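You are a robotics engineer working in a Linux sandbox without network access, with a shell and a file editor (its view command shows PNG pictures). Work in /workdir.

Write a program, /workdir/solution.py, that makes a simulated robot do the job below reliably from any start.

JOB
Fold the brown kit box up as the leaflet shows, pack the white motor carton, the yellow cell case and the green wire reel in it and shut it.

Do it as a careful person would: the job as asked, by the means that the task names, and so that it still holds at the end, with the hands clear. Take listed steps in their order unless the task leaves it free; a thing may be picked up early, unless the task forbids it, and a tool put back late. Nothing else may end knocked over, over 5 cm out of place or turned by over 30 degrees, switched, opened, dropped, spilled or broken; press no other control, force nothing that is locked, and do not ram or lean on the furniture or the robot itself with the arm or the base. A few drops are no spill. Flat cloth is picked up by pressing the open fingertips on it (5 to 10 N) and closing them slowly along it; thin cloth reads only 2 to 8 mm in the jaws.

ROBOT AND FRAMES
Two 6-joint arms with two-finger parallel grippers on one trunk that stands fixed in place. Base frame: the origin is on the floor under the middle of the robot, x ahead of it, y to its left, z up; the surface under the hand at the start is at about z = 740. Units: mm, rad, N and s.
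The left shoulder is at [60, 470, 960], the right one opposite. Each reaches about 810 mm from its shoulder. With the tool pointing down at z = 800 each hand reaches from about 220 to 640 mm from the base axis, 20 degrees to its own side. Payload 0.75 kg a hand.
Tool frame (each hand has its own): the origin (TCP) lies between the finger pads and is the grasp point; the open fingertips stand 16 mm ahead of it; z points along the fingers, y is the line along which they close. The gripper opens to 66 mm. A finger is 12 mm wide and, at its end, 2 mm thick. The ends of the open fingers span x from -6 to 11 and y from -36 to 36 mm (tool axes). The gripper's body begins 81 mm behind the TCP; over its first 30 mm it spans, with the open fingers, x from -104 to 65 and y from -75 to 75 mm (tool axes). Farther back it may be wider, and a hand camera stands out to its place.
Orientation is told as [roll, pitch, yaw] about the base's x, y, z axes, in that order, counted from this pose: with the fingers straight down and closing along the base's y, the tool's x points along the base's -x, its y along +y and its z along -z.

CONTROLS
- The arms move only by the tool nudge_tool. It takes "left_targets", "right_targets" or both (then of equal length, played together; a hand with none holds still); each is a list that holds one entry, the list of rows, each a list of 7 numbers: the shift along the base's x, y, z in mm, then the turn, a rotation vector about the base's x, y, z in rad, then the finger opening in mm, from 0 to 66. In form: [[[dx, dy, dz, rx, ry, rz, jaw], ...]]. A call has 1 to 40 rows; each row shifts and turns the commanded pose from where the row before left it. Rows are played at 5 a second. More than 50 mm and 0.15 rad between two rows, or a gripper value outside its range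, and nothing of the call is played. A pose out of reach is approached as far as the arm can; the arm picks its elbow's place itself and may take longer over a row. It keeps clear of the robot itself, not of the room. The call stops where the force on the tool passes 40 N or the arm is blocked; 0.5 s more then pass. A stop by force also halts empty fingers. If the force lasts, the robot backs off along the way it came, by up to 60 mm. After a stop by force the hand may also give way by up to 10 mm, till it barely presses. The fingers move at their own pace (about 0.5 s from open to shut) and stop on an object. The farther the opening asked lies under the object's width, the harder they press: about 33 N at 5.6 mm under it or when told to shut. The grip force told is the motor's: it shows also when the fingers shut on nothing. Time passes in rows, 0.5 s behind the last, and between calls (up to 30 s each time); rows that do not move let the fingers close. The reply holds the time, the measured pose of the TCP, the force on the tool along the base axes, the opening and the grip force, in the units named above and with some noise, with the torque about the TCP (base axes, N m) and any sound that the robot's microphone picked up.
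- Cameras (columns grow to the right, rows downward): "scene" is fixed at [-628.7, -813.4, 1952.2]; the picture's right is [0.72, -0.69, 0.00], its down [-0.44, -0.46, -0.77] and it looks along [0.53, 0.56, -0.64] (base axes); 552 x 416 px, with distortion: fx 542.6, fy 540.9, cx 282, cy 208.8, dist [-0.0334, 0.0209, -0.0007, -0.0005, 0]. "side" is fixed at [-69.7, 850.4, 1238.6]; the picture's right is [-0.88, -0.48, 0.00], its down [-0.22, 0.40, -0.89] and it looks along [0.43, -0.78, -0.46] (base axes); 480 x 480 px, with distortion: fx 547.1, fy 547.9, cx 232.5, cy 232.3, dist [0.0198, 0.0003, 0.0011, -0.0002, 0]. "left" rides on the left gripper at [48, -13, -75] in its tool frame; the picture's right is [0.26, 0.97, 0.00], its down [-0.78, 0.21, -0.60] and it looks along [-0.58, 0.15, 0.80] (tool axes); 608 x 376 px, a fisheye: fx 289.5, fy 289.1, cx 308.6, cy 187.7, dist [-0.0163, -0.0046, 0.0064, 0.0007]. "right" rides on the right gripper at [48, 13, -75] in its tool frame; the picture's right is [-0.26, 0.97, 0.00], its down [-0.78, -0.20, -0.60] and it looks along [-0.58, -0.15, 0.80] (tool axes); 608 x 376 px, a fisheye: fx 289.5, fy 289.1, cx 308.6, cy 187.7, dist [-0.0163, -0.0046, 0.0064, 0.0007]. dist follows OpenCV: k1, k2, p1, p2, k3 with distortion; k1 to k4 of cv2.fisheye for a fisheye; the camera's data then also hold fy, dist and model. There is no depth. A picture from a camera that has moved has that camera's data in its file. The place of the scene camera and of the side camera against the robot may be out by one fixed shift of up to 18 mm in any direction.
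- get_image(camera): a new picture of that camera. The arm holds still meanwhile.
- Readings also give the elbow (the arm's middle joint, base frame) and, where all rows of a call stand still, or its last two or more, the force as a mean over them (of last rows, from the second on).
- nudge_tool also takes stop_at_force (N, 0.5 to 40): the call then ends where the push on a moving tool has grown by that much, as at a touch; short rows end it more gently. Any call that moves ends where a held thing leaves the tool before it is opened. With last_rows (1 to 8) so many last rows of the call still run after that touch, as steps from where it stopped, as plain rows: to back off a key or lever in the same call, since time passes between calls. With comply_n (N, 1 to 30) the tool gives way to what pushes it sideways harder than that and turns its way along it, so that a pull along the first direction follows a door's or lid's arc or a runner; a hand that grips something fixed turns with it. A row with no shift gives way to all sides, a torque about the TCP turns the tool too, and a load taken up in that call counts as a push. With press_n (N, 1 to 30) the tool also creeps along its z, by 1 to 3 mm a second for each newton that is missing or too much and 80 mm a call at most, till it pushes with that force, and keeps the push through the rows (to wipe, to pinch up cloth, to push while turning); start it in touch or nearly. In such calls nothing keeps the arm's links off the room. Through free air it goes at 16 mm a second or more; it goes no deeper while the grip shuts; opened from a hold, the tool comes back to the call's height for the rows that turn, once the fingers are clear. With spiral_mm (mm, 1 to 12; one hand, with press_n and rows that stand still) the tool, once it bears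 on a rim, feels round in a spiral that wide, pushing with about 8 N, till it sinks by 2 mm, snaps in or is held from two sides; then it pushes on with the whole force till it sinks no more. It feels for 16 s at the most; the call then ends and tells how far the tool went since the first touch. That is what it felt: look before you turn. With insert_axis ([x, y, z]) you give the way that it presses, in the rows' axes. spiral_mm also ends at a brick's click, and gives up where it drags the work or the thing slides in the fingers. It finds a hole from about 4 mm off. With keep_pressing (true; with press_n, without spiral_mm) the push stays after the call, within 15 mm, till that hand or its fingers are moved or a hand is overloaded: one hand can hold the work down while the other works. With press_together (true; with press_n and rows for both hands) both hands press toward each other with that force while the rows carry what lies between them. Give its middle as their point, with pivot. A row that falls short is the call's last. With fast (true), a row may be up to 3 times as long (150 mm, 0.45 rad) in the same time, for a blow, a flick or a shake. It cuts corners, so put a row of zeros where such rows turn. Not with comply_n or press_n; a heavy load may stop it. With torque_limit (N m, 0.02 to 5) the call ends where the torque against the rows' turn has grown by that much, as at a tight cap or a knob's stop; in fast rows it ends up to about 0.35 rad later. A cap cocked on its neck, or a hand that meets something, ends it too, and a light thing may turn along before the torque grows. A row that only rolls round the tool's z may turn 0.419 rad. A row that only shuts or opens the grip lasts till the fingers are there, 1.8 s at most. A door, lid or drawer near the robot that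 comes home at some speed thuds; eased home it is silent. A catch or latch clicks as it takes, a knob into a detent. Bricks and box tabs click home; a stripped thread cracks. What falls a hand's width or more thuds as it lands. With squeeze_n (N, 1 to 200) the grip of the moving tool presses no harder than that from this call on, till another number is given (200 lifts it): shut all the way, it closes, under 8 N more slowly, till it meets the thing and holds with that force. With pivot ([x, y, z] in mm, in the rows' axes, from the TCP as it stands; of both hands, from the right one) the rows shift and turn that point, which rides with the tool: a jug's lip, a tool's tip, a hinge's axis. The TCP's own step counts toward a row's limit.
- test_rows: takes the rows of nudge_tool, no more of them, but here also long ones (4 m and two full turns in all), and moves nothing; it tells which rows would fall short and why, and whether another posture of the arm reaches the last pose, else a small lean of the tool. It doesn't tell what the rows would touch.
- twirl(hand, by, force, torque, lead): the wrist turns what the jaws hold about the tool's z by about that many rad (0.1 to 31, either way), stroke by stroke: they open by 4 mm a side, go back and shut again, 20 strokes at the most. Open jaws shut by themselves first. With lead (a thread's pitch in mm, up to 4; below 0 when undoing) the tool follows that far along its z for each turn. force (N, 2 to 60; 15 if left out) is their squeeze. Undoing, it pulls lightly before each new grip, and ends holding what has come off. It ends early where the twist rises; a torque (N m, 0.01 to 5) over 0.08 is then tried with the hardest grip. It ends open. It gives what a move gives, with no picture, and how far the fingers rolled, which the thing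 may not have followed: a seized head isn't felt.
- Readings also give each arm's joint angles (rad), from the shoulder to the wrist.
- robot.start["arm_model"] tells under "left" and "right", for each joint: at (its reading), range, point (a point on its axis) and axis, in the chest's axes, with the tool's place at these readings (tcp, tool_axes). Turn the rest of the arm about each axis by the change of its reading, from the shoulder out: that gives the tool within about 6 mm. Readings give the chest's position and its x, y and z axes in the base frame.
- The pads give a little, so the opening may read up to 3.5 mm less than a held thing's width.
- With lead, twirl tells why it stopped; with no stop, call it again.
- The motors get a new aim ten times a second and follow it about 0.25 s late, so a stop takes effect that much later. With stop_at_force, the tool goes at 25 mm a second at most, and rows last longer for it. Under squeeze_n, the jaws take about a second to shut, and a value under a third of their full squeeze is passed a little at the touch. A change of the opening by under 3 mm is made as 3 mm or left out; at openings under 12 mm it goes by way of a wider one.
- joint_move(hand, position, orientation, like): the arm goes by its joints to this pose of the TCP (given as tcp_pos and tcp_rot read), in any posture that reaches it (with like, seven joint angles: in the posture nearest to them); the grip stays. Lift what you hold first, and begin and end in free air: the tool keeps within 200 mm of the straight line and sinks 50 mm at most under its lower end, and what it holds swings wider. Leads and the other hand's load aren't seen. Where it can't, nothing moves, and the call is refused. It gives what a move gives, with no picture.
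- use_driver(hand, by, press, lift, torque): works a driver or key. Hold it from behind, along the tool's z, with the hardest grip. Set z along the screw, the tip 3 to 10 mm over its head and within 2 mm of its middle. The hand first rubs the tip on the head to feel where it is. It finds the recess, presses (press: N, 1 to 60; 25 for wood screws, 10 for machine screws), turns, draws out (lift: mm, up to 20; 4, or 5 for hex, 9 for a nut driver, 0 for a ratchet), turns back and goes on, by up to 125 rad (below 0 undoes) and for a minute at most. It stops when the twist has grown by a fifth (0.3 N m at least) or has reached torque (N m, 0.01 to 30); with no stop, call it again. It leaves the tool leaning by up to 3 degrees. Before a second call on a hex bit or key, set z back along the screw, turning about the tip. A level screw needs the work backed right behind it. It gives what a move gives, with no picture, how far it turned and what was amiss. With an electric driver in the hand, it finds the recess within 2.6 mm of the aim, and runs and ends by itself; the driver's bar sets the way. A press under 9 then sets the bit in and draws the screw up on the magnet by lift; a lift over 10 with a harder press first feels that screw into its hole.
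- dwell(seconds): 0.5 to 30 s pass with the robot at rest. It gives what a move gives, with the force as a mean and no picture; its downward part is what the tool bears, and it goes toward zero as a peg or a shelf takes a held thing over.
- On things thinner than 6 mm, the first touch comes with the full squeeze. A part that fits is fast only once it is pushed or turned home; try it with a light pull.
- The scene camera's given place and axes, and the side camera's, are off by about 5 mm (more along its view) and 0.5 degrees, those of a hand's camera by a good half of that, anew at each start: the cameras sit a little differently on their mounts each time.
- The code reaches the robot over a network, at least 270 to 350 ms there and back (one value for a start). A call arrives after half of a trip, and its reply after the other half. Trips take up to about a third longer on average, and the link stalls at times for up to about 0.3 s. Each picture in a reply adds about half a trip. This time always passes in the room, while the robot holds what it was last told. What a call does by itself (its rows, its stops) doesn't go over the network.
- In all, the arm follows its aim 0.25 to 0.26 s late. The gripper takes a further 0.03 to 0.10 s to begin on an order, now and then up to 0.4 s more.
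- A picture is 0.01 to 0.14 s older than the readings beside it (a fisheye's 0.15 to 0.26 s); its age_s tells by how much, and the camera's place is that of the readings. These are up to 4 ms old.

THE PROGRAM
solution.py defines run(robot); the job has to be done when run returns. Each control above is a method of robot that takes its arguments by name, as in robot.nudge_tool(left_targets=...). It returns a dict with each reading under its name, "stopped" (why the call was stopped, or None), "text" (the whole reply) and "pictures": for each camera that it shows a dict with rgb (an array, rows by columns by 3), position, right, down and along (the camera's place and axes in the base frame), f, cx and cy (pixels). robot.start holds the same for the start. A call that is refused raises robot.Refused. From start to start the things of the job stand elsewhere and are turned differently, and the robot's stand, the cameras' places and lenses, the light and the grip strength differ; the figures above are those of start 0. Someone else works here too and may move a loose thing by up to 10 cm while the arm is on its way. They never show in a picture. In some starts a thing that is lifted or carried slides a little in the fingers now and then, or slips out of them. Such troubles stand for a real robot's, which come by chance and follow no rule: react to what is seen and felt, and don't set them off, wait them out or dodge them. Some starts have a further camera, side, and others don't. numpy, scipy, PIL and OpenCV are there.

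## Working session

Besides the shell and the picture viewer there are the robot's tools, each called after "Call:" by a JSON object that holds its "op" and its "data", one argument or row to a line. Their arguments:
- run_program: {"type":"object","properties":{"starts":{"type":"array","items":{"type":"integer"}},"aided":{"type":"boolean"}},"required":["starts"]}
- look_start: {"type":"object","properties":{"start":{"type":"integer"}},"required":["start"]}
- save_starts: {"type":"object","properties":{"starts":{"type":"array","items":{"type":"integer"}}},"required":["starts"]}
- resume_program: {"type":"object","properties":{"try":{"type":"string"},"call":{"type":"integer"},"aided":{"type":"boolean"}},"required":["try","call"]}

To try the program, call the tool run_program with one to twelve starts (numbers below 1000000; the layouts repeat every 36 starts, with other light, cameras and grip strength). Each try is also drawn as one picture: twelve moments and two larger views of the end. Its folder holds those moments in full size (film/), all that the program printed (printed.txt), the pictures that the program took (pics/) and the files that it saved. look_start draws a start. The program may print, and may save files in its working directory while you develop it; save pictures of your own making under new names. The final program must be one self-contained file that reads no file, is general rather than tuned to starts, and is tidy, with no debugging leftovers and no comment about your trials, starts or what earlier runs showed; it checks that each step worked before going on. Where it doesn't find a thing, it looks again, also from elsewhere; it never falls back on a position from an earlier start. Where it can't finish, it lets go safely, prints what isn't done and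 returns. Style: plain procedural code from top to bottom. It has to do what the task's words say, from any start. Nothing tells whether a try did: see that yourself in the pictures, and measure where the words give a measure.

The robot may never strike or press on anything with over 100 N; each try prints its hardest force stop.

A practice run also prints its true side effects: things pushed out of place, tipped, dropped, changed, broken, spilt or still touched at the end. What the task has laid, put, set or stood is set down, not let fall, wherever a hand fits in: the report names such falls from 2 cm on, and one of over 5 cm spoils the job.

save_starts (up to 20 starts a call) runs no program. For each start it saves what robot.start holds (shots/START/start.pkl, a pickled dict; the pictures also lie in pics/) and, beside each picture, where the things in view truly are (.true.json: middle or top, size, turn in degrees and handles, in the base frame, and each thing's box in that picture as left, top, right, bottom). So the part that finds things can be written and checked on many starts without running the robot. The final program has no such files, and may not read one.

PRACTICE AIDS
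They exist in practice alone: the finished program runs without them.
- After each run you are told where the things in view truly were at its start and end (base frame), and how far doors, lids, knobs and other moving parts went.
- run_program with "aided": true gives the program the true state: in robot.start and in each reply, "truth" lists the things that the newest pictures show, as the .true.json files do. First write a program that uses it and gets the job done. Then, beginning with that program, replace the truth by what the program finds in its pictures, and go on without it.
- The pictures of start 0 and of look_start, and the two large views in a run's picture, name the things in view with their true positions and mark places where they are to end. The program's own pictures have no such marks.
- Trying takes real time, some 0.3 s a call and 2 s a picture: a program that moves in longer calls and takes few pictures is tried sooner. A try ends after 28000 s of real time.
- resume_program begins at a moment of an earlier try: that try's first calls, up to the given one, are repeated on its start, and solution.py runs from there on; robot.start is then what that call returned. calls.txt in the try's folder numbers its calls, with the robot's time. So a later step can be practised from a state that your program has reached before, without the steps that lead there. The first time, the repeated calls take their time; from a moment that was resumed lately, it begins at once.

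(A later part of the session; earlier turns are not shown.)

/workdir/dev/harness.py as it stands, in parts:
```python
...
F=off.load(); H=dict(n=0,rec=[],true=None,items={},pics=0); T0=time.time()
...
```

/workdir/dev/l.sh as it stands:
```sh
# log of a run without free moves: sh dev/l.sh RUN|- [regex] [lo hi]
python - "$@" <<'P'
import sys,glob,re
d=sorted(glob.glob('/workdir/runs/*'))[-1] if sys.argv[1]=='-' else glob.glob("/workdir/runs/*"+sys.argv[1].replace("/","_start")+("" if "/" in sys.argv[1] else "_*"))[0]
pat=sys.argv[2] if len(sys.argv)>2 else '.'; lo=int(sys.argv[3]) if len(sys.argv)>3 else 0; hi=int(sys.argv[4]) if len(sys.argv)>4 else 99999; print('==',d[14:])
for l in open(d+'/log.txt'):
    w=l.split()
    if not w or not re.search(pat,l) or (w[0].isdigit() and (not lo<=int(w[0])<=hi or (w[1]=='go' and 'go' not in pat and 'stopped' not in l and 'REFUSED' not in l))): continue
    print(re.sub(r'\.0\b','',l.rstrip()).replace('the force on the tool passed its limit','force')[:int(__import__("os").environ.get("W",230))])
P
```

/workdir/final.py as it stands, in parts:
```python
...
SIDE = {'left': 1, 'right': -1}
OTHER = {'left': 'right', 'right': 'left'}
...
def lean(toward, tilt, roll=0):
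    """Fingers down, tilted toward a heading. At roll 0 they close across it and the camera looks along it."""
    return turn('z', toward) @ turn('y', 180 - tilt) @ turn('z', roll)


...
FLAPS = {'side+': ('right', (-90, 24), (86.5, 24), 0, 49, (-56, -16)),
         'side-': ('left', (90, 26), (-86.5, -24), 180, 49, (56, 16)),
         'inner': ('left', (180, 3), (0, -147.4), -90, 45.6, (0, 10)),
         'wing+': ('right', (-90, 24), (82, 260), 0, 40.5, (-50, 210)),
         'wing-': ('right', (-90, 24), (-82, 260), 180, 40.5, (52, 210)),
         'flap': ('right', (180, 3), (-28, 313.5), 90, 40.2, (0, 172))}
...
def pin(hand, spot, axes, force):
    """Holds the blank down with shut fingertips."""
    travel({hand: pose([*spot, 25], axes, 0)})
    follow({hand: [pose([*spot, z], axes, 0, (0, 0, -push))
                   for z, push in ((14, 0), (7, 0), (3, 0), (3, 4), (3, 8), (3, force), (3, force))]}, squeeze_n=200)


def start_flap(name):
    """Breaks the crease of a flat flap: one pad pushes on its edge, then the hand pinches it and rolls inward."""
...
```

```bash
cd /workdir; sh dev/l.sh 077/14 'LOOK|start_flap|CAL' | cut -c1-200; sh dev/l.sh 077/8 'LOOK|start_flap|CAL|pin' 0 170| cut -c1-170
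```

```text
== 077_start14
45 CAL 23 l1.6 r1 r1.4 l1.2 l1.2 l1.2 l0.5 l1.9 l1.9 l1.5 l1.9 l1 l1.9 l1.9 r1 r1 r0.8 r0.7 r0.8 r0.7 r1.5 r0.8 err [-9.1 -1.3 -0.2]
45 CAL 23 l1.5 r1.1 r1.5 l1.2 l1.2 l1.2 l0.5 l1.9 l1.9 l1.5 l1.9 l1 l1.9 l1.9 r0.7 r1 r0.9 r0.8 r0.6 r0.8 r0.6 r1.5 r0.8 err [-9 -1.3 -0.1]
56 LOOK () [397.8 -17.9 173.4] err [-8.7 -2.2 -0.2]
67 LOOK () [397.8 -17.9 173.4] err [-9 -2.2 -0.1]
74 LOOK () [422.8 52.3 177.9] err [-8.7 -2.7 -0.2]
78 start_flap:841 r [100.4 23.5 6.6] d[-2.4 -0.5 3.2] r[0 0.7 0.4] F[12 7 2] g66
79 start_flap:844 r [95.3 23.7 17.1] d[-4.9 -0.3 -1.2] r[0.2 1 0.2] F[13 0 16] g60
80 start_flap:850 r [111.5 23.4 30.7] d[-1.2 -0.6 -0.8] r[0.2 -0.1 -0.4] F[-4 -8 -5] g66
89 LOOK ('side+', 'front ear+', 'back ear+') [424.8 50.6 178.4] err [-8.5 -2.2 -0.2] side+=98/0? fear+=0/-41 bear+=-3/-41
93 start_flap:841 l [-105.7 -26.8 6.1] d[-2.9 -2.8 2.5] r[0.1 0 -0.1] F[-12 1 6] g66
94 start_flap:844 l [-99.9 -26.4 16.3] d[0.3 -2.4 -2.1] r[-1 0 -0.4] F[-15 3 8] g57.4
95 start_flap:850 l [-114.2 -26.4 33.4] d[-1.6 -2.4 1.7] r[-0 -0 0.5] F[2 -1 -4] g65.7
104 LOOK ('side-', 'front ear-', 'back ear-') [423.5 50.1 178.5] err [-8.1 -2.6 -0.3] side+=89/0? fear+=-43/-41 bear+=-42/-41? side-=92/0? fear-=0/-40 bear-=3/-41
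115 LOOK ('front ear+',) [426.1 52.4 178.6] err [-9.2 -2.5 -0.2] side+=92/0? fear+=88/88 bear+=-41/-41? side-=91/0? fear-=-42/-40 bear-=-40/-40
126 LOOK ('front ear-',) [426.4 52.4 178.6] err [-9.2 -3.1 -0.2] side+=92/0? fear+=89/88 bear+=-41/-41 side-=88/0? fear-=88/88 bear-=-41/-40?
137 LOOK ('back ear+',) [425.4 49.5 177.6] err [-9 -2.8 -0.2] side+=90/0? fear+=89/88 bear+=86/-41? side-=87/0? fear-=87/88 bear-=-41/-40
148 LOOK ('back ear-',) [422.7 47.7 176.5] err [-9.2 -2.8 -0.1] side+=90/0? fear+=89/88 bear+=86/-41? side-=90/0? fear-=88/88 bear-=84/87
155 LOOK () [422.4 61.6 179.1] err [-8.7 -3 -0.3] side+=90/89 fear+=88/88 bear+=87/-41? side-=91/0? fear-=87/88 bear-=86/87?
159 start_flap:841 l [-0.7 -163.4 3.3] d[-0.7 -1.4 1.8] r[-0.2 -0.6 1.2] F[5 -15 4] g65.4
160 start_flap:844 l [-0.7 -158 18.8] d[-0.7 -1.7 -2.5] r[0.4 -0.8 1.2] F[5 -21 17] g55.5
161 start_flap:850 l [-0.4 -171.1 31.5] d[-0.4 0.4 -0.2] r[-0.2 -0.3 0.4] F[-7 6 -4] g65.7
176 LOOK ('front',) [423 70.5 181.2] err [-9.7 -2.3 0.1] front=30/52 top=41/33 inner=79/79 side+=90/89 fear+=86/88 bear+=87/-41? side-=89/91 fear-=88/88 bear-=85/87?
187 LOOK ('front',) [424.2 79.3 180.6] err [-9.7 -2.5 0.1] front=55/52 top=38/41 inner=79/78 side+=93/91 fear+=88/88 bear+=87/-41? side-=89/91 fear-=89/88 bear-=84/87?
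194 LOOK () [419 61.4 180.5] err [-9.2 -2.4 -0.1] front=53/52 top=40/42 inner=77/78 side+=93/91? fear+=88/88 bear+=87/-41? side-=90/91 fear-=89/88 bear-=84/87?
204 LOOK ('front',) [424 56.2 178.1] err [-9 -2.3 -0.1] front=27/45 top=39/53 inner=79/57 side+=92/91 fear+=87/88 bear+=86/-41? side-=90/91? fear-=88/88 bear-=85/87?
214 LOOK ('front',) [429 48.4 175] err [-9 -1.9 -0.2] front=27/43 top=38/53 inner=80/61 side+=92/91? fear+=88/88 bear+=86/-41? side-=90/91? fear-=88/88 bear-=85/86
221 LOOK () [420.6 63.3 179.2] err [-9.2 -2.6 -0.1] front=45/43 top=51/53 inner=59/61 side+=92/91 fear+=87/88 bear+=86/-41? side-=90/91 fear-=88/88 bear-=85/86?
231 LOOK ('front',) [425.7 56.4 176.3] err [-10.2 -2.1 0.2] front=25/42 top=39/53 inner=81/61 side+=93/91 fear+=86/88 bear+=86/-41? side-=88/91? fear-=90/88 bear-=85/86?
242 LOOK ('front',) [429.1 49.1 173.8] err [-9.1 -1.8 -0.2] front=25/42 top=39/53 inner=81/63 side+=92/91? fear+=87/88 bear+=86/-41? side-=89/91? fear-=89/88 bear-=85/86
== 077_start8
45 CAL 23 l1.1 r1.6 r1.8 l1 l1.1 l1.7 l0.6 l1.6 l1.2 l1.4 l1.4 l0.3 l2 l2.7 r1.4 r1 r0.5 r0.6 r0.7 r1.1 r1.4 r0.7 err [-1.5 1.4 0.2]
45 CAL 23 l1.1 r1.7 r1.8 l1 l1 l1.7 l0.6 l1.6 l1.2 l1.4 l1.4 l0.2 l1.9 l2.8 r0.9 r1.5 r1 r0.5 r0.6 r0.7 r1 r1.4 r0.7 err [-1.6 1.2 0.2]
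56 LOOK () [441 72 174.1] err [-0.9 -0.3 0.2]
63 LOOK () [423 62.8 176.5] err [-0.5 -0.4 0.2]
70 LOOK () [418.5 60.9 177.3] err [-0.6 -0.4 0.2]
72 pin:823 l [-57.3 -15.7 4.6] d[-1.3 0.3 1.6] r[-0.1 0.3 -0.1] F[1 -0 23] g0
74 start_flap:841 r [105 23.3 1.2] d[2.2 -0.7 -2.2] r[0.4 -0 0.4] F[15 5 -2] g66
75 start_flap:844 r [89.3 26 15.2] d[-10.9 2 -3.1] r[0.2 1.5 -0.2] F[6 -2 13] g54
80 LOOK ('side+', 'front ear+', 'back ear+') [423.3 61.7 177.4] err [-1.1 -0.5 0.2] side+=9/4
87 LOOK () [417 60.7 178] err [-0.5 -0.3 0.1] side+=4/4?
89 pin:823 l [-57.5 -14.3 4.2] d[-1.5 1.7 1.2] r[0 0.3 -0.3] F[-1 1 23] g0
91 start_flap:841 r [103.1 23.9 1.3] d[0.3 -0.1 -2.1] r[0.5 0.2 -0.1] F[14 6 1] g66
92 start_flap:844 r [98.8 24.3 16] d[-1.4 0.3 -2.2] r[0.7 0.7 0.6] F[17 3 17] g57.2
93 start_flap:850 r [112.4 24.9 29.4] d[-0.3 0.9 -2.1] r[0.3 0.1 -0.1] F[-4 -7 -5] g66
102 LOOK ('side+', 'front ear+', 'back ear+') [419.3 60.7 178.5] err [-0.5 -0.3 0.1] side+=98/94 fear+=0/-43 bear+=-3/-43
104 pin:823 r [54.3 15.6 5.5] d[-1.7 -0.4 2.5] r[0.1 0.6 0.5] F[7 8 24] g0
106 start_flap:841 l [-102.9 -25.2 5.5] d[-0 -1.2 1.9] r[-0.1 -0.2 -0.3] F[-4 -4 7] g66
107 start_flap:844 l [-93.9 -24.5 14.4] d[6.3 -0.5 -4.1] r[-1.2 -1 -1.6] F[-4 -5 18] g52.2
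112 LOOK ('side-', 'front ear-', 'back ear-') [415.3 59 178.7] err [-0.6 -0.5 0.3] side+=88/84 fear+=-44/-43 bear+=-41/-43?
114 pin:823 r [55.4 14.3 5.1] d[-0.6 -1.7 2.1] r[-0.1 0.5 0.6] F[4 2 24] g0
116 start_flap:841 l [-105.1 -24.8 5.4] d[-2.2 -0.8 1.8] r[0.1 0.2 0.1] F[-9 -1 6] g64.8
117 start_flap:844 l [-96.2 -25 15.1] d[4 -1 -3.3] r[-1.2 -0.6 -1.2] F[-7 -4 18] g53.2
122 LOOK ('side-', 'front ear-', 'back ear-') [412 57.6 179.1] err [-0.4 -0.3 0.1] side+=82/83 fear+=-42/-40 bear+=-41/-43?
124 pin:823 r [54.6 13.2 5.6] d[-1.4 -2.8 2.6] r[-0.4 0.7 0.3] F[-3 -5 21] g0
126 start_flap:841 l [-104.3 -25.4 5.4] d[-1.5 -1.4 1.8] r[0.2 0 -0.2] F[-12 -0 7] g66
127 start_flap:844 l [-94.3 -24.5 15.3] d[5.9 -0.5 -3.1] r[-1.2 -0.5 -1.4] F[-7 -3 18] g53.6
132 LOOK ('side-', 'front ear-', 'back ear-') [409.1 55.4 179.3] err [-0.8 -0.4 0.2] side+=83/83? fear+=-41/-40 bear+=-40/-43 side-=3/0?
134 pin:823 r [54.8 13.6 5.4] d[-1.2 -2.4 2.4] r[-0.3 0.9 0.4] F[1 2 24] g0
136 start_flap:841 l [-103.8 -25.1 4.8] d[-0.9 -1.1 1.2] r[-0.3 -0.1 -0.2] F[-6 -3 7] g66
137 start_flap:844 l [-94.9 -23.8 15.1] d[5.3 0.2 -3.3] r[-1.2 -0.6 -1.8] F[-5 -5 18] g53.2
142 LOOK ('side-', 'front ear-', 'back ear-') [405.2 53.5 179.6] err [-0.2 -0.6 0.1] side+=83/83? fear+=-41/-39 bear+=-42/-42
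144 pin:823 r [54.3 13.6 5.2] d[-1.7 -2.4 2.2] r[-0.3 1 0.6] F[-0 3 22] g0
146 start_flap:841 l [-103.1 -25.3 4.8] d[-0.3 -1.3 1.2] r[-0 -0.1 -0.3] F[-7 -2 6] g65.6
147 start_flap:844 l [-94.7 -24.6 15.2] d[5.5 -0.6 -3.2] r[-1.4 -0.6 -1.4] F[-7 -4 16] g53
152 LOOK ('side-', 'front ear-', 'back ear-') [403.3 51.6 179.7] err [-0.8 -0.6 0.1] side+=85/83? fear+=-41/-39 bear+=-42/-42 side-=4/0?
154 pin:823 r [56.3 14.1 5.3] d[0.3 -1.9 2.3] r[-0.2 0.7 0.9] F[1 3 23] g0
156 start_flap:841 l [-102.6 -24 5.2] d[0.2 -0 1.6] r[-0.1 -0.3 -0.2] F[-11 -0 7] g65.6
157 start_flap:844 l [-101.3 -25 15.5] d[-1.1 -1 -2.9] r[-0.7 -0.1 -0.4] F[-19 4 10] g56
158 start_flap:850 l [-113.8 -23.5 31.5] d[-1.2 0.5 -0.2] r[0.1 0.1 0.3] F[1 1 -4] g65.6
167 LOOK ('side-', 'front ear-', 'back ear-') [403.5 52.6 179.8] err [-1.7 -0.1 0.4] side+=86/83? fear+=-39/-39 bear+=-42/-42? side-=91/0? fear-=-3/-42 bear-=-13/-42
169 pin:823 r [0.5 226.5 2.1] d[0.5 1.5 -0.9] r[0.2 -0.1 -0.1] F[4 3 16] g0
   LOOK pose replaced
   LOOK pose replaced
```

```bash
cd /workdir; cat > solution.py <<'E'
import sys; sys.path.insert(0,'/workdir/dev')
import harness, x1
from harness import F,log,H
def go():
    name='side-'; hand,spot=F.FLAPS[name][::5]
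    F.pin(F.OTHER[hand],spot,F.lean(-90*F.SIDE[hand],38,-40*F.SIDE[hand]*(1 if spot[0]>0 else -1)),16)
    H['split']=3; H['cam']='left'
    F.start_flap(name)
def run(robot): harness.go(robot,'truth',('077',102),go)
E
```

```text
(no output)
```

Call:
{"op": "resume_program", "data": {
  "try": "077_start8",
  "call": 102,
  "aided": true
}}

```text
start 8: the program ran to its end; ended at 341 s after 29 calls; force stops 0; side effects: kit box is still touched; picture: runs/078_start8/film.png
truly, at the start (base frame, mm): brown kit box middle [441.0, 72.0, 741.0], turned 174.0 degrees; white motor carton middle [570.0, 294.0, 755.0], turned 59.0 degrees; brown kit box inside top [441.0, 70.0, 743.0], turned 174.0 degrees; yellow cell case middle [561.0, -455.0, 751.0], turned -21.0 degrees; green wire reel middle [534.0, 426.0, 754.0], turned -53.0 degrees; brown kit box right lid wing middle [317.0, -147.0, 741.0], turned to 0.0 degrees (shut 90.0, open 0.0); brown kit box right back ear middle [319.0, -32.0, 741.0], turned to 0.0 degrees (shut 90.0, open 0.0); brown kit box lid middle [418.0, -154.0, 741.0], turned to 0.0 degrees (shut 90.0, open 0.0); brown kit box back wall middle [429.0, -44.0, 741.0], turned to -0.0 degrees (shut 90.0, open 0.0); brown kit box right front ear middle [343.0, 200.0, 741.0], turned to -0.0 degrees (shut 90.0, open 0.0); brown kit box front wall middle [453.0, 188.0, 741.0], turned to -0.0 degrees (shut 90.0, open 0.0); brown kit box wall top middle [456.0, 215.0, 741.0], turned to -0.0 degrees (shut 90.0, open 0.0); brown kit box lid flap middle [407.0, -260.0, 741.0], turned to 0.0 degrees (shut 90.0, open 0.0); brown kit box inner wall middle [459.0, 243.0, 741.0], turned to 0.0 degrees (shut 90.0, open 0.0);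 brown kit box right side middle [330.0, 83.0, 741.0], turned to 0.0 degrees (shut 90.0, open 0.0); brown kit box left lid wing middle [518.0, -168.0, 741.0], turned to 0.0 degrees (shut 90.0, open 0.0)
truly, at the end (base frame, mm): brown kit box middle [419.0, 61.0, 741.0], turned 178.0 degrees; white motor carton middle [602.0, 340.0, 755.0], turned -1.0 degrees; brown kit box inside top [419.0, 59.0, 743.0], turned 178.0 degrees; yellow cell case middle [561.0, -455.0, 751.0], turned -21.0 degrees; green wire reel middle [534.0, 426.0, 754.0], turned -53.0 degrees; brown kit box right side middle [331.0, 63.0, 766.0], turned to 87.1 degrees (shut 90.0, open 0.0); brown kit box left side middle [530.0, 57.0, 741.0], turned to 0.1 degrees (shut 90.0, open 0.0); brown kit box left front ear middle [533.0, 175.0, 742.0], turned to 0.1 degrees (shut 90.0, open 0.0); brown kit box right back ear middle [309.0, -44.0, 765.0], turned to -43.2 degrees (shut 90.0, open 0.0); brown kit box back wall middle [415.0, -56.0, 741.0], turned to 0.1 degrees (shut 90.0, open 0.0); brown kit box front wall middle [422.0, 177.0, 742.0], turned to 0.1 degrees (shut 90.0, open 0.0); brown kit box right front ear middle [314.0, 173.0, 765.0], turned to -42.9 degrees (shut 90.0, open 0.0); brown kit box left back ear middle [526.0, -58.0, 742.0], turned to 0.2 degrees (shut 90.0, open 0.0); brown kit box wall top middle [423.0, 205.0, 742.0], turned to -0.0 degrees (shut 90.0, open 0.0); brown kit box inner wall middle [424.0, 232.0, 742.0], turned to -0.0 degrees (shut 90.0, open 0.0); brown kit box lid middle [412.0, -167.0, 742.0], turned to -0.1 degrees (shut 90.0, open 0.0)
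truly, parts that move: brown kit box right lid wing turns from 90 (shut) to 0 (open) degrees: 0 at the start, 0 to 0.1 on the way, 0.1 at the end; brown kit box right back ear turns from 90 (shut) to 0 (open) degrees: 0 at the start, -78.8 to 0.1 on the way, -43.2 at the end; brown kit box lid turns from 90 (shut) to 0 (open) degrees: 0 at the start, -0.1 to 0 on the way, -0.1 at the end; brown kit box back wall turns from 90 (shut) to 0 (open) degrees: -0 at the start, -0 to 0.1 on the way, 0.1 at the end; brown kit box right front ear turns from 90 (shut) to 0 (open) degrees: -0 at the start, -78.9 to -0 on the way, -42.9 at the end; brown kit box front wall turns from 90 (shut) to 0 (open) degrees: -0 at the start, -0 to 0.3 on the way, 0.1 at the end; brown kit box wall top turns from 90 (shut) to 0 (open) degrees: -0 at the start, -0 to -0 on the way, -0 at the end; brown kit box lid flap turns from 90 (shut) to 0 (open) degrees: 0 at the start, 0 to 0 on the way, 0 at the end
trouble the side- panel slipped from the fingers
```

```bash
cd /workdir; sh dev/l.sh - | sed 's/fear[^ ]*//g; s/bear[^ ]*//g'; ls runs/078*/pics | head -30
```

```text
== 078_start8
104 pin:823 r [53.3 14.9 4.7] d[-2.7 -1.1 1.7] r[-0.2 0.8 0.4] F[1 2 20] g0
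106 start_flap:841 l [-112.7 -24.6 9.2] d[-9.9 -0.6 5.6] r[-0.1 -0.2 0.2] F[13 -8 3] g66
      row 3 [419 60.6 178.4] side+=87  
108 start_flap:841 l [-108.8 -26 5.3] d[-5.9 -2 1.7] r[-0.2 0.3 0.3] F[-15 6 -3] g66
      row 6 [419 60.6 178.4] side+=87  
110 start_flap:841 l [-104.2 -25.8 5.3] d[-1.4 -1.8 1.8] r[0.1 0.1 -0] F[-3 -2 6] g66
      row 9 [419 60.6 178.4] side+=87  
112 start_flap:841 l [-101.9 -25.2 5.9] d[0.9 -1.2 2.3] r[-0.1 -0.4 -0.3] F[-2 -4 6] g66
      row 12 [419 60.6 178.4] side+=87  
114 start_flap:844 l [-101.5 -24.9 2.6] d[-1.4 -0.9 -15.8] r[-0.4 -26.4 0.1] F[-16 2 -0] g66
      row 3 [418.9 60.6 178.4] side+=87  
116 start_flap:844 l [-101.4 -24.3 5.1] d[-1.2 -0.3 -13.4] r[-0.8 -22.2 -0.2] F[-16 4 13] g66
      row 6 [418.8 60.6 178.4] side+=87   side-=4
118 start_flap:844 l [-101.3 -24.5 5.6] d[-1.1 -0.5 -12.8] r[-1.1 -21.8 -0.4] F[-13 3 14] g65
      row 9 [418.7 60.6 178.4] side+=87   side-=5
120 start_flap:844 l [-101.2 -23.9 7.3] d[-1 0.1 -11.1] r[-0.9 -19 -0.4] F[-14 3 14] g64.4
      row 12 [418.7 60.6 178.4] side+=87   side-=9
122 start_flap:844 l [-100.6 -24.5 9.3] d[-0.4 -0.5 -9.1] r[-1 -14.7 -0.3] F[-14 2 15] g63.6
      row 15 [418.6 60.6 178.4] side+=87   side-=14
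124 start_flap:844 l [-95.3 -24.1 10.1] d[4.9 -0.1 -8.3] r[-1.4 -10.5 -1.7] F[-8 -2 17] g53.2
      row 18 [418.7 60.6 178.4] side+=87  
126 start_flap:844 l [-94.2 -24 11.7] d[6 -0 -6.7] r[-1.6 -6.3 -1.6] F[-5 -3 17] g53.2
      row 21 [418.7 60.6 178.4] side+=87  
128 start_flap:844 l [-93 -24 13.8] d[7.2 0 -4.6] r[-1.2 -2 -1.5] F[-3 -5 19] g53.2
      row 24 [418.6 60.6 178.3] side+=87  
130 start_flap:844 l [-93.4 -24.1 14.7] d[6.8 -0.1 -3.7] r[-1.4 -0.9 -1.3] F[-4 -5 18] g53.2
      row 26 [418.6 60.6 178.3] side+=87  
TROUBLE the side- panel slipped from the fingers
wall 129 t 340.2
130_right.json
130_right.png
136_left.json
136_left.png
138_left.json
138_left.png
140_left.json
140_left.png
142_left.json
142_left.png
144_left.json
144_left.png
146_left.json
146_left.png
149_left.json
149_left.png
151_left.json
151_left.png
153_left.json
153_left.png
155_left.json
155_left.png
157_left.json
157_left.png
159_left.json
159_left.png
161_left.json
161_left.png
```

```bash
cd /workdir; python - <<'E'
import cv2,numpy as np
ims=[cv2.imread(f'runs/078_start8/pics/{n}_left.png') for n in (138,142,146,151,153,155)]
cv2.imwrite('m.png',np.vstack([np.hstack([cv2.resize(i,None,fx=.8,fy=.8) for i in ims[k:k+2]]) for k in (0,4)]))
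E
```

```text
(no output)
```

View /workdir/m.png

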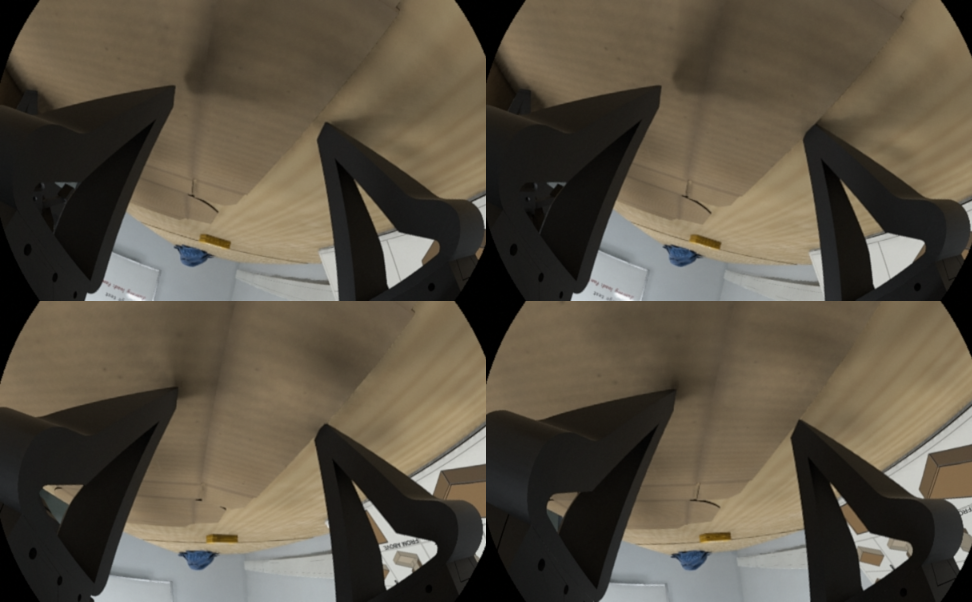

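```bash
cd /workdir; wc -l src/*.py; cat src/p1_head.py src/p2_move.py
```

```text
  143 src/p1_head.py
  142 src/p2_move.py
  284 src/p3_see.py
   55 src/p4_find.py
  141 src/p5_look.py
  250 src/p6_fold.py
  188 src/p7_pack.py
   81 src/p8_run.py
 1284 total
"""Fold the kit box, pack the motor carton, the cell case and the wire reel in it, and shut it.

Lengths are in mm, forces in N and the box's angles in degrees. The box frame has its origin under the middle of the
box's bottom, +Y toward the lid and z up from the table. The hand cameras do all the looking.
"""
import cv2
import numpy as np
from scipy.optimize import least_squares
from scipy.spatial.transform import Rotation

TABLE = 740.0
SIDE = {'left': 1, 'right': -1}
OTHER = {'left': 'right', 'right': 'left'}
TIP = np.array([3.0, 0.0, 16.0])                        # midway between the fingertips, in the tool frame
JOINT_LOW = np.array([-3.04, -1.80, 0.05, -3.04, -1.82, -3.04])
JOINT_HIGH = np.array([3.02, 1.19, 3.07, 3.02, 2.16, 3.02])
DEAD_BAND = np.array([3, 23, 9, 1.5, 5, 3.5]) / 1000    # rad by which friction lets a joint trail its command
SAG = np.array([0, 3.1, 1.0, 10, 6, 5]) / 1000          # rad for each N m of the arm's weight
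STIFFNESS = np.array([130, 200, 600, 36, 100, 25.0])    # N m for each rad

LINK = {}       # the robot, its last reply, and whether left and right are swapped for a box that lies end for end
ARM = {}        # for each hand: its commanded pose, its aim and its calibration
BOX = {}        # the box's place (x, y, yaw) and the angle of each crease
ITEM = {}       # for each item on the table: x, y, yaw


class Trouble(Exception):
    """A step did not work."""


# ---------------------------------------------------------------- geometry and kinematics

def turn(axis, degrees):
    c, s = np.cos(np.radians(degrees)), np.sin(np.radians(degrees))
    return np.array({'x': [[1, 0, 0], [0, c, -s], [0, s, c]], 'y': [[c, 0, s], [0, 1, 0], [-s, 0, c]],
                     'z': [[c, -s, 0], [s, c, 0], [0, 0, 1]]}[axis])


def rotation(vector):
    return cv2.Rodrigues(np.asarray(vector, float))[0]


def rotvec(matrix):
    return Rotation.from_matrix(matrix).as_rotvec()


def unit(v):
    return np.asarray(v, float) / (np.linalg.norm(v, axis=-1, keepdims=True) + 1e-9)


def heading(degrees):
    return np.array([np.cos(np.radians(degrees)), np.sin(np.radians(degrees))])


def wrapped(degrees):
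    return (degrees + 180) % 360 - 180


def lean(toward, tilt, roll=0):
    """Fingers down, tilted toward a heading. At roll 0 they close across it and the camera looks along it."""
    return turn('z', toward) @ turn('y', 180 - tilt) @ turn('z', roll)


def between(keys, steps):
    """Rows that lead through the given keys, so many steps from each to the next."""
    keys = np.array(keys, float)
    times = np.linspace(0, len(keys) - 1, (len(keys) - 1) * steps + 1)[1:]
    return np.array([np.interp(times, np.arange(len(keys)), column) for column in keys.T]).T


def shoulder(hand):
    return np.array([60.0, 470.0 * SIDE[hand], 960.0])


def chain(hand, q):
    """The TCP, the tool's axes, and a point and an axis for each joint."""
    s, d = -SIDE[hand], np.degrees(q)
    base = turn('z', s * d[0])
    upper = base @ turn('y', d[1])
    fore = upper @ turn('y', d[2])
    twist = fore @ turn('z', s * d[3])
    tool = twist @ turn('y', d[4]) @ turn('z', s * d[5])
    elbow = shoulder(hand) + upper @ [60, 0, 300]
    wrist = elbow + fore @ [0, 0, 300]
    points = np.array([shoulder(hand), shoulder(hand), elbow, wrist, wrist, wrist])
    axes = np.array([s * base[:, 2], base[:, 1], base[:, 1], s * fore[:, 2], twist[:, 1], s * tool[:, 2]])
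    return wrist + 199.7 * tool[:, 2], tool, points, axes


def forward(hand, q):
    return chain(hand, q)[:2]


def inverse(hand, tcp, axes, like=None):
    """Joint angles for a pose of the TCP, or None out of reach."""
    s, upper, bend = -SIDE[hand], np.hypot(60, 300), np.arctan2(60, 300)
    wrist = tcp - 199.7 * axes[:, 2] - shoulder(hand)
    far = np.linalg.norm(wrist)
    at_shoulder = (far ** 2 + upper ** 2 - 300 ** 2) / (2 * far * upper)
    at_elbow = (far ** 2 - upper ** 2 - 300 ** 2) / (2 * upper * 300)
    if max(abs(at_shoulder), abs(at_elbow)) > 1:
        return None
    q1 = np.arctan2(wrist[1], wrist[0])
    q2 = np.arctan2(np.hypot(*wrist[:2]), wrist[2]) - np.arccos(at_shoulder) - bend
    q3 = np.arccos(at_elbow) + bend
    m = (turn('z', np.degrees(q1)) @ turn('y', np.degrees(q2 + q3))).T @ axes
    q = np.array([s * q1, q2, q3, s * np.arctan2(m[1, 2], m[0, 2]), np.arccos(np.clip(m[2, 2], -1, 1)),
                  s * np.arctan2(m[2, 1], -m[2, 0])])
    flipped = np.r_[q[:3], q[3] - np.copysign(np.pi, q[3]), -q[4], q[5] - np.copysign(np.pi, q[5])]
    return flipped if like is not None and np.abs(flipped - like).sum() < np.abs(q - like).sum() else q


def joint_torques(hand, q, force, at):
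    """Torques that a force at a point of the tool takes."""
    tcp, tool, points, axes = chain(hand, q)
    return (np.cross(tcp + tool @ at - points, force) * axes).sum(1) / 1000


def droop(hand, q):
    """How far the arm's own weight turns each joint."""
    _, tool, points, axes = chain(hand, q)
    links = (((points[1] + points[2]) / 2, 0.8, 2), ((points[2] + points[3]) / 2, 0.9, 3),
             (points[3] + 110 * tool[:, 2] - 12 * tool[:, 0], 1.1, 6))
    return SAG * sum((np.cross(middle - points, [0, 0, -9.81 * mass]) * axes).sum(1) * (np.arange(6) < bearers)
                     for middle, mass, bearers in links) / 1000


def comfortable(hand, tip, axes):
    """Whether the arm takes this pose well clear of its limits and of a straight wrist."""
    q = inverse(hand, tip - axes @ TIP, axes)
    return q is not None and q[1] < 1.15 and q[2] > 0.42 and abs(q[3]) < 1.7 and 0.3 < q[4] < 2.05 and abs(q[5]) < 2.9


def eased(hand, tip, axes):
    """The pose, leant away from the shoulder as far as the reach needs."""
    across = np.cross(unit((tip - shoulder(hand)) * [1, 1, 0]), [0, 0, 1])
    for tilt in np.radians(np.arange(45)):
        leant = rotation(across * tilt) @ axes
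        q = inverse(hand, tip - leant @ TIP, leant)
        if q is not None and q[1] < 1.09 and q[2] > 0.62:
            break
    return tip, leant


# ---------------------------------------------------------------- moving the arms

def real(hand):
    return hand if LINK['mirror'] > 0 else OTHER[hand]


def joints(hand):
    return np.delete(np.array(LINK['reply'][real(hand) + '_joint angles'], float), 2)


def gap(hand):
    return float(np.clip(LINK['reply'][real(hand) + '_finger_gap'], 0, 66))


def tip_pose(hand, q):
    tcp, axes = forward(hand, q + ARM[hand]['calibration'][:6])
    return tcp + axes @ TIP, axes


def aim(hand):
    return tip_pose(hand, ARM[hand]['q'])


def reset_command(hand):
    """After a stop the robot commands the pose it stands in; the next free move corrects what is left."""
    q = joints(hand)
    ARM[hand].update(q=q, command=forward(hand, q - ARM[hand]['trim'] - droop(hand, q)), lost=True)


def take_over(mirror):
    """Starts afresh. With mirror -1 the program works in the room's mirror image, with the hands swapped."""
    LINK['mirror'] = mirror
    for hand in SIDE:
        ARM[hand] = {'calibration': np.zeros(12), 'trim': np.zeros(6), 'way': np.zeros(6), 'push': np.zeros(3),
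                     'jaw': 66, 'brightest': -9, 'load': None}
        reset_command(hand)


def command_row(hand, tip, axes, jaw, push=(0, 0, 0), at=TIP):
    """A row that brings the fingertips truly there and pushes so at a point of the tool, for all the arm's give."""
    arm, push = ARM[hand], np.array(push, float)
    offsets = arm['calibration'][:6]
    q = inverse(hand, tip - axes @ TIP, axes, arm['q'] + offsets)
    if q is None or (q - offsets < JOINT_LOW).any() or (q - offsets > JOINT_HIGH).any():
        raise Trouble(f'the {real(hand)} hand cannot reach the place')
    step = q - offsets - arm['q'] + 0.25 * joint_torques(hand, q, push - arm['push'], at) / STIFFNESS
    moved = np.clip(np.abs(step) / 0.0015, 0, 1)
    way = (1 - moved) * arm['way'] + moved * np.sign(step)
    arm.update(q=q - offsets, way=way, push=push, jaw=jaw, last=(tip, axes, jaw, push, at))
    if push[2] < -9:    # a firm press has to outweigh the shoulder's friction while that joint lifts
        push = push + [0, 0, 800 * min(0, way[1]) * STIFFNESS[1] * DEAD_BAND[1] / np.hypot(*(tip - shoulder(hand))[:2])]
    lead = DEAD_BAND * way + joint_torques(hand, q, push, at) / STIFFNESS - arm['trim'] - droop(hand, arm['q'])
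    (old_tcp, old_axes), (tcp, tool) = arm['command'], forward(hand, arm['q'] + lead)
    shift, spin = tcp - old_tcp, rotvec(tool @ old_axes.T)
    shift, spin = unit(shift) * min(np.linalg.norm(shift), 49), unit(spin) * min(np.linalg.norm(spin), 0.148)
    arm['command'] = old_tcp + shift, rotation(spin) @ old_axes
    m = LINK['mirror']
    return np.r_[shift * [1, m, 1], spin * [m, 1, m], jaw].tolist()


def follow(paths, **options):
    """Plays each hand's path of (tip, axes, jaw[, push[, at]]); a shorter path holds its end."""
    count = max(len(path) for path in paths.values())
    paths = {hand: (path + path[-1:] * count)[:count] for hand, path in paths.items()}
    for start in range(0, count, 40):
        kept = {hand: dict(ARM[hand]) for hand in paths}
        try:
            rows = {real(hand) + '_targets': [[command_row(hand, *pose) for pose in path[start:start + 40]]]
                    for hand, path in paths.items()}
            reply = LINK['reply'] = LINK['robot'].nudge_tool(**rows, **options)
        except (Trouble, LINK['robot'].Refused) as why:
            ARM.update(kept)
            raise Trouble(str(why)) from None
        LINK['heard'] += reply['text']
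        stop = reply['stopped'] or ('out of reach' in reply['text'] and 'a pose was out of reach')
        if stop:
            for hand in SIDE:
                reset_command(hand)
            if 'left the tool' not in stop:
                raise Trouble(stop)
            played = start + int(stop.split('row ')[1].split()[0])
            return follow({hand: paths[hand][min(played, count - 1):] if hand in paths else [ARM[hand]['last']]
                           for hand in SIDE}, **options)


def straight(start, end, jaw, twist=0.1):
    shift, spin = end[0] - start[0], rotvec(end[1] @ start[1].T)
    count = int(max(np.linalg.norm(shift) / 35, np.linalg.norm(spin) / twist)) + 1
    return [(start[0] + shift * k, rotation(spin * k) @ start[1], jaw) for k in np.arange(1, count + 1) / count]


def swing(hand, start, end, jaw):
    """A free path whose turn follows the joints, so that the wrist never wraps round."""
    first = inverse(hand, start[0] - start[1] @ TIP, start[1], ARM[hand]['q'])
    last = inverse(hand, end[0] - end[1] @ TIP, end[1])
    if first is None or last is None:
        raise Trouble(f'the {real(hand)} hand cannot reach the place')
    poses = [forward(hand, first + (last - first) * k)[1] for k in np.linspace(0, 1, 9)]
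    spin = sum(np.linalg.norm(rotvec(a @ b.T)) for a, b in zip(poses, poses[1:]))
    count = int(max(np.linalg.norm(end[0] - start[0]) / 35, spin / 0.11)) + 1
    return [(start[0] + (end[0] - start[0]) * k, forward(hand, first + (last - first) * k)[1], jaw)
            for k in np.arange(1, count + 1) / count]


def travel(goals, height=845):
    """Takes each hand up, over and down to its (tip, axes, jaw), and learns from how it comes to rest."""
    paths, before = {}, {hand: joints(hand) for hand in goals}
    for hand, (tip, axes, jaw, *_) in goals.items():
        here = aim(hand)
        above = eased(hand, np.r_[here[0][:2], max(here[0][2], height)], here[1])
        over = eased(hand, np.r_[tip[:2], max(tip[2], height)], axes)
        path = straight(here, above, ARM[hand]['jaw']) + swing(hand, above, over, jaw) + straight(over, (tip, axes), jaw)
        path = [here] + [(*eased(hand, *step[:2]), step[2]) for step in path[:-1]] + path[-1:] * 2
        paths[hand] = [step for a, b in zip(path, path[1:]) for step in straight(a, b, b[2], 0.135)]
    follow(paths)
    for hand in goals:
        arm, q = ARM[hand], joints(hand)
        if arm.pop('lost', False):
            (tcp, axes), (wanted, wanted_axes) = forward(hand, q), forward(hand, arm['q'])
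            arm['command'] = arm['command'][0] + tcp - wanted, axes @ wanted_axes.T @ arm['command'][1]
        else:
            telling = (np.abs(arm['way']) > 0.9) & (np.abs(q - before[hand]) > 0.001)
            arm['trim'] = arm['trim'] + 0.8 * np.clip(q - arm['q'], -0.008, 0.008) * telling


def lift(hand, rise=60, jaw=None):
    tip, axes = aim(hand)
    jaw = ARM[hand]['jaw'] if jaw is None else jaw
    follow({hand: [(*eased(hand, tip + [0, 0, z], axes), jaw) for z in (0, 0, 6, rise / 3 + 4, rise * 2 / 3, rise)]})


def watching(hand, spot, toward, tilt, distance, roll=0):
    """The hand's pose from which its camera sees a spot of the table in the part that the open fingers leave free."""
    axes = lean(toward, tilt, roll)
    eye = np.r_[spot[:2], TABLE] - axes @ turn('y', -14) @ [0, 0, distance]
    return (*eased(hand, eye + axes @ (TIP - [48, 0, -75]), axes), 66)


def take_picture(hand):
    return make_view(hand, LINK['robot'].get_image(camera=real(hand))['pictures'][real(hand)])
```

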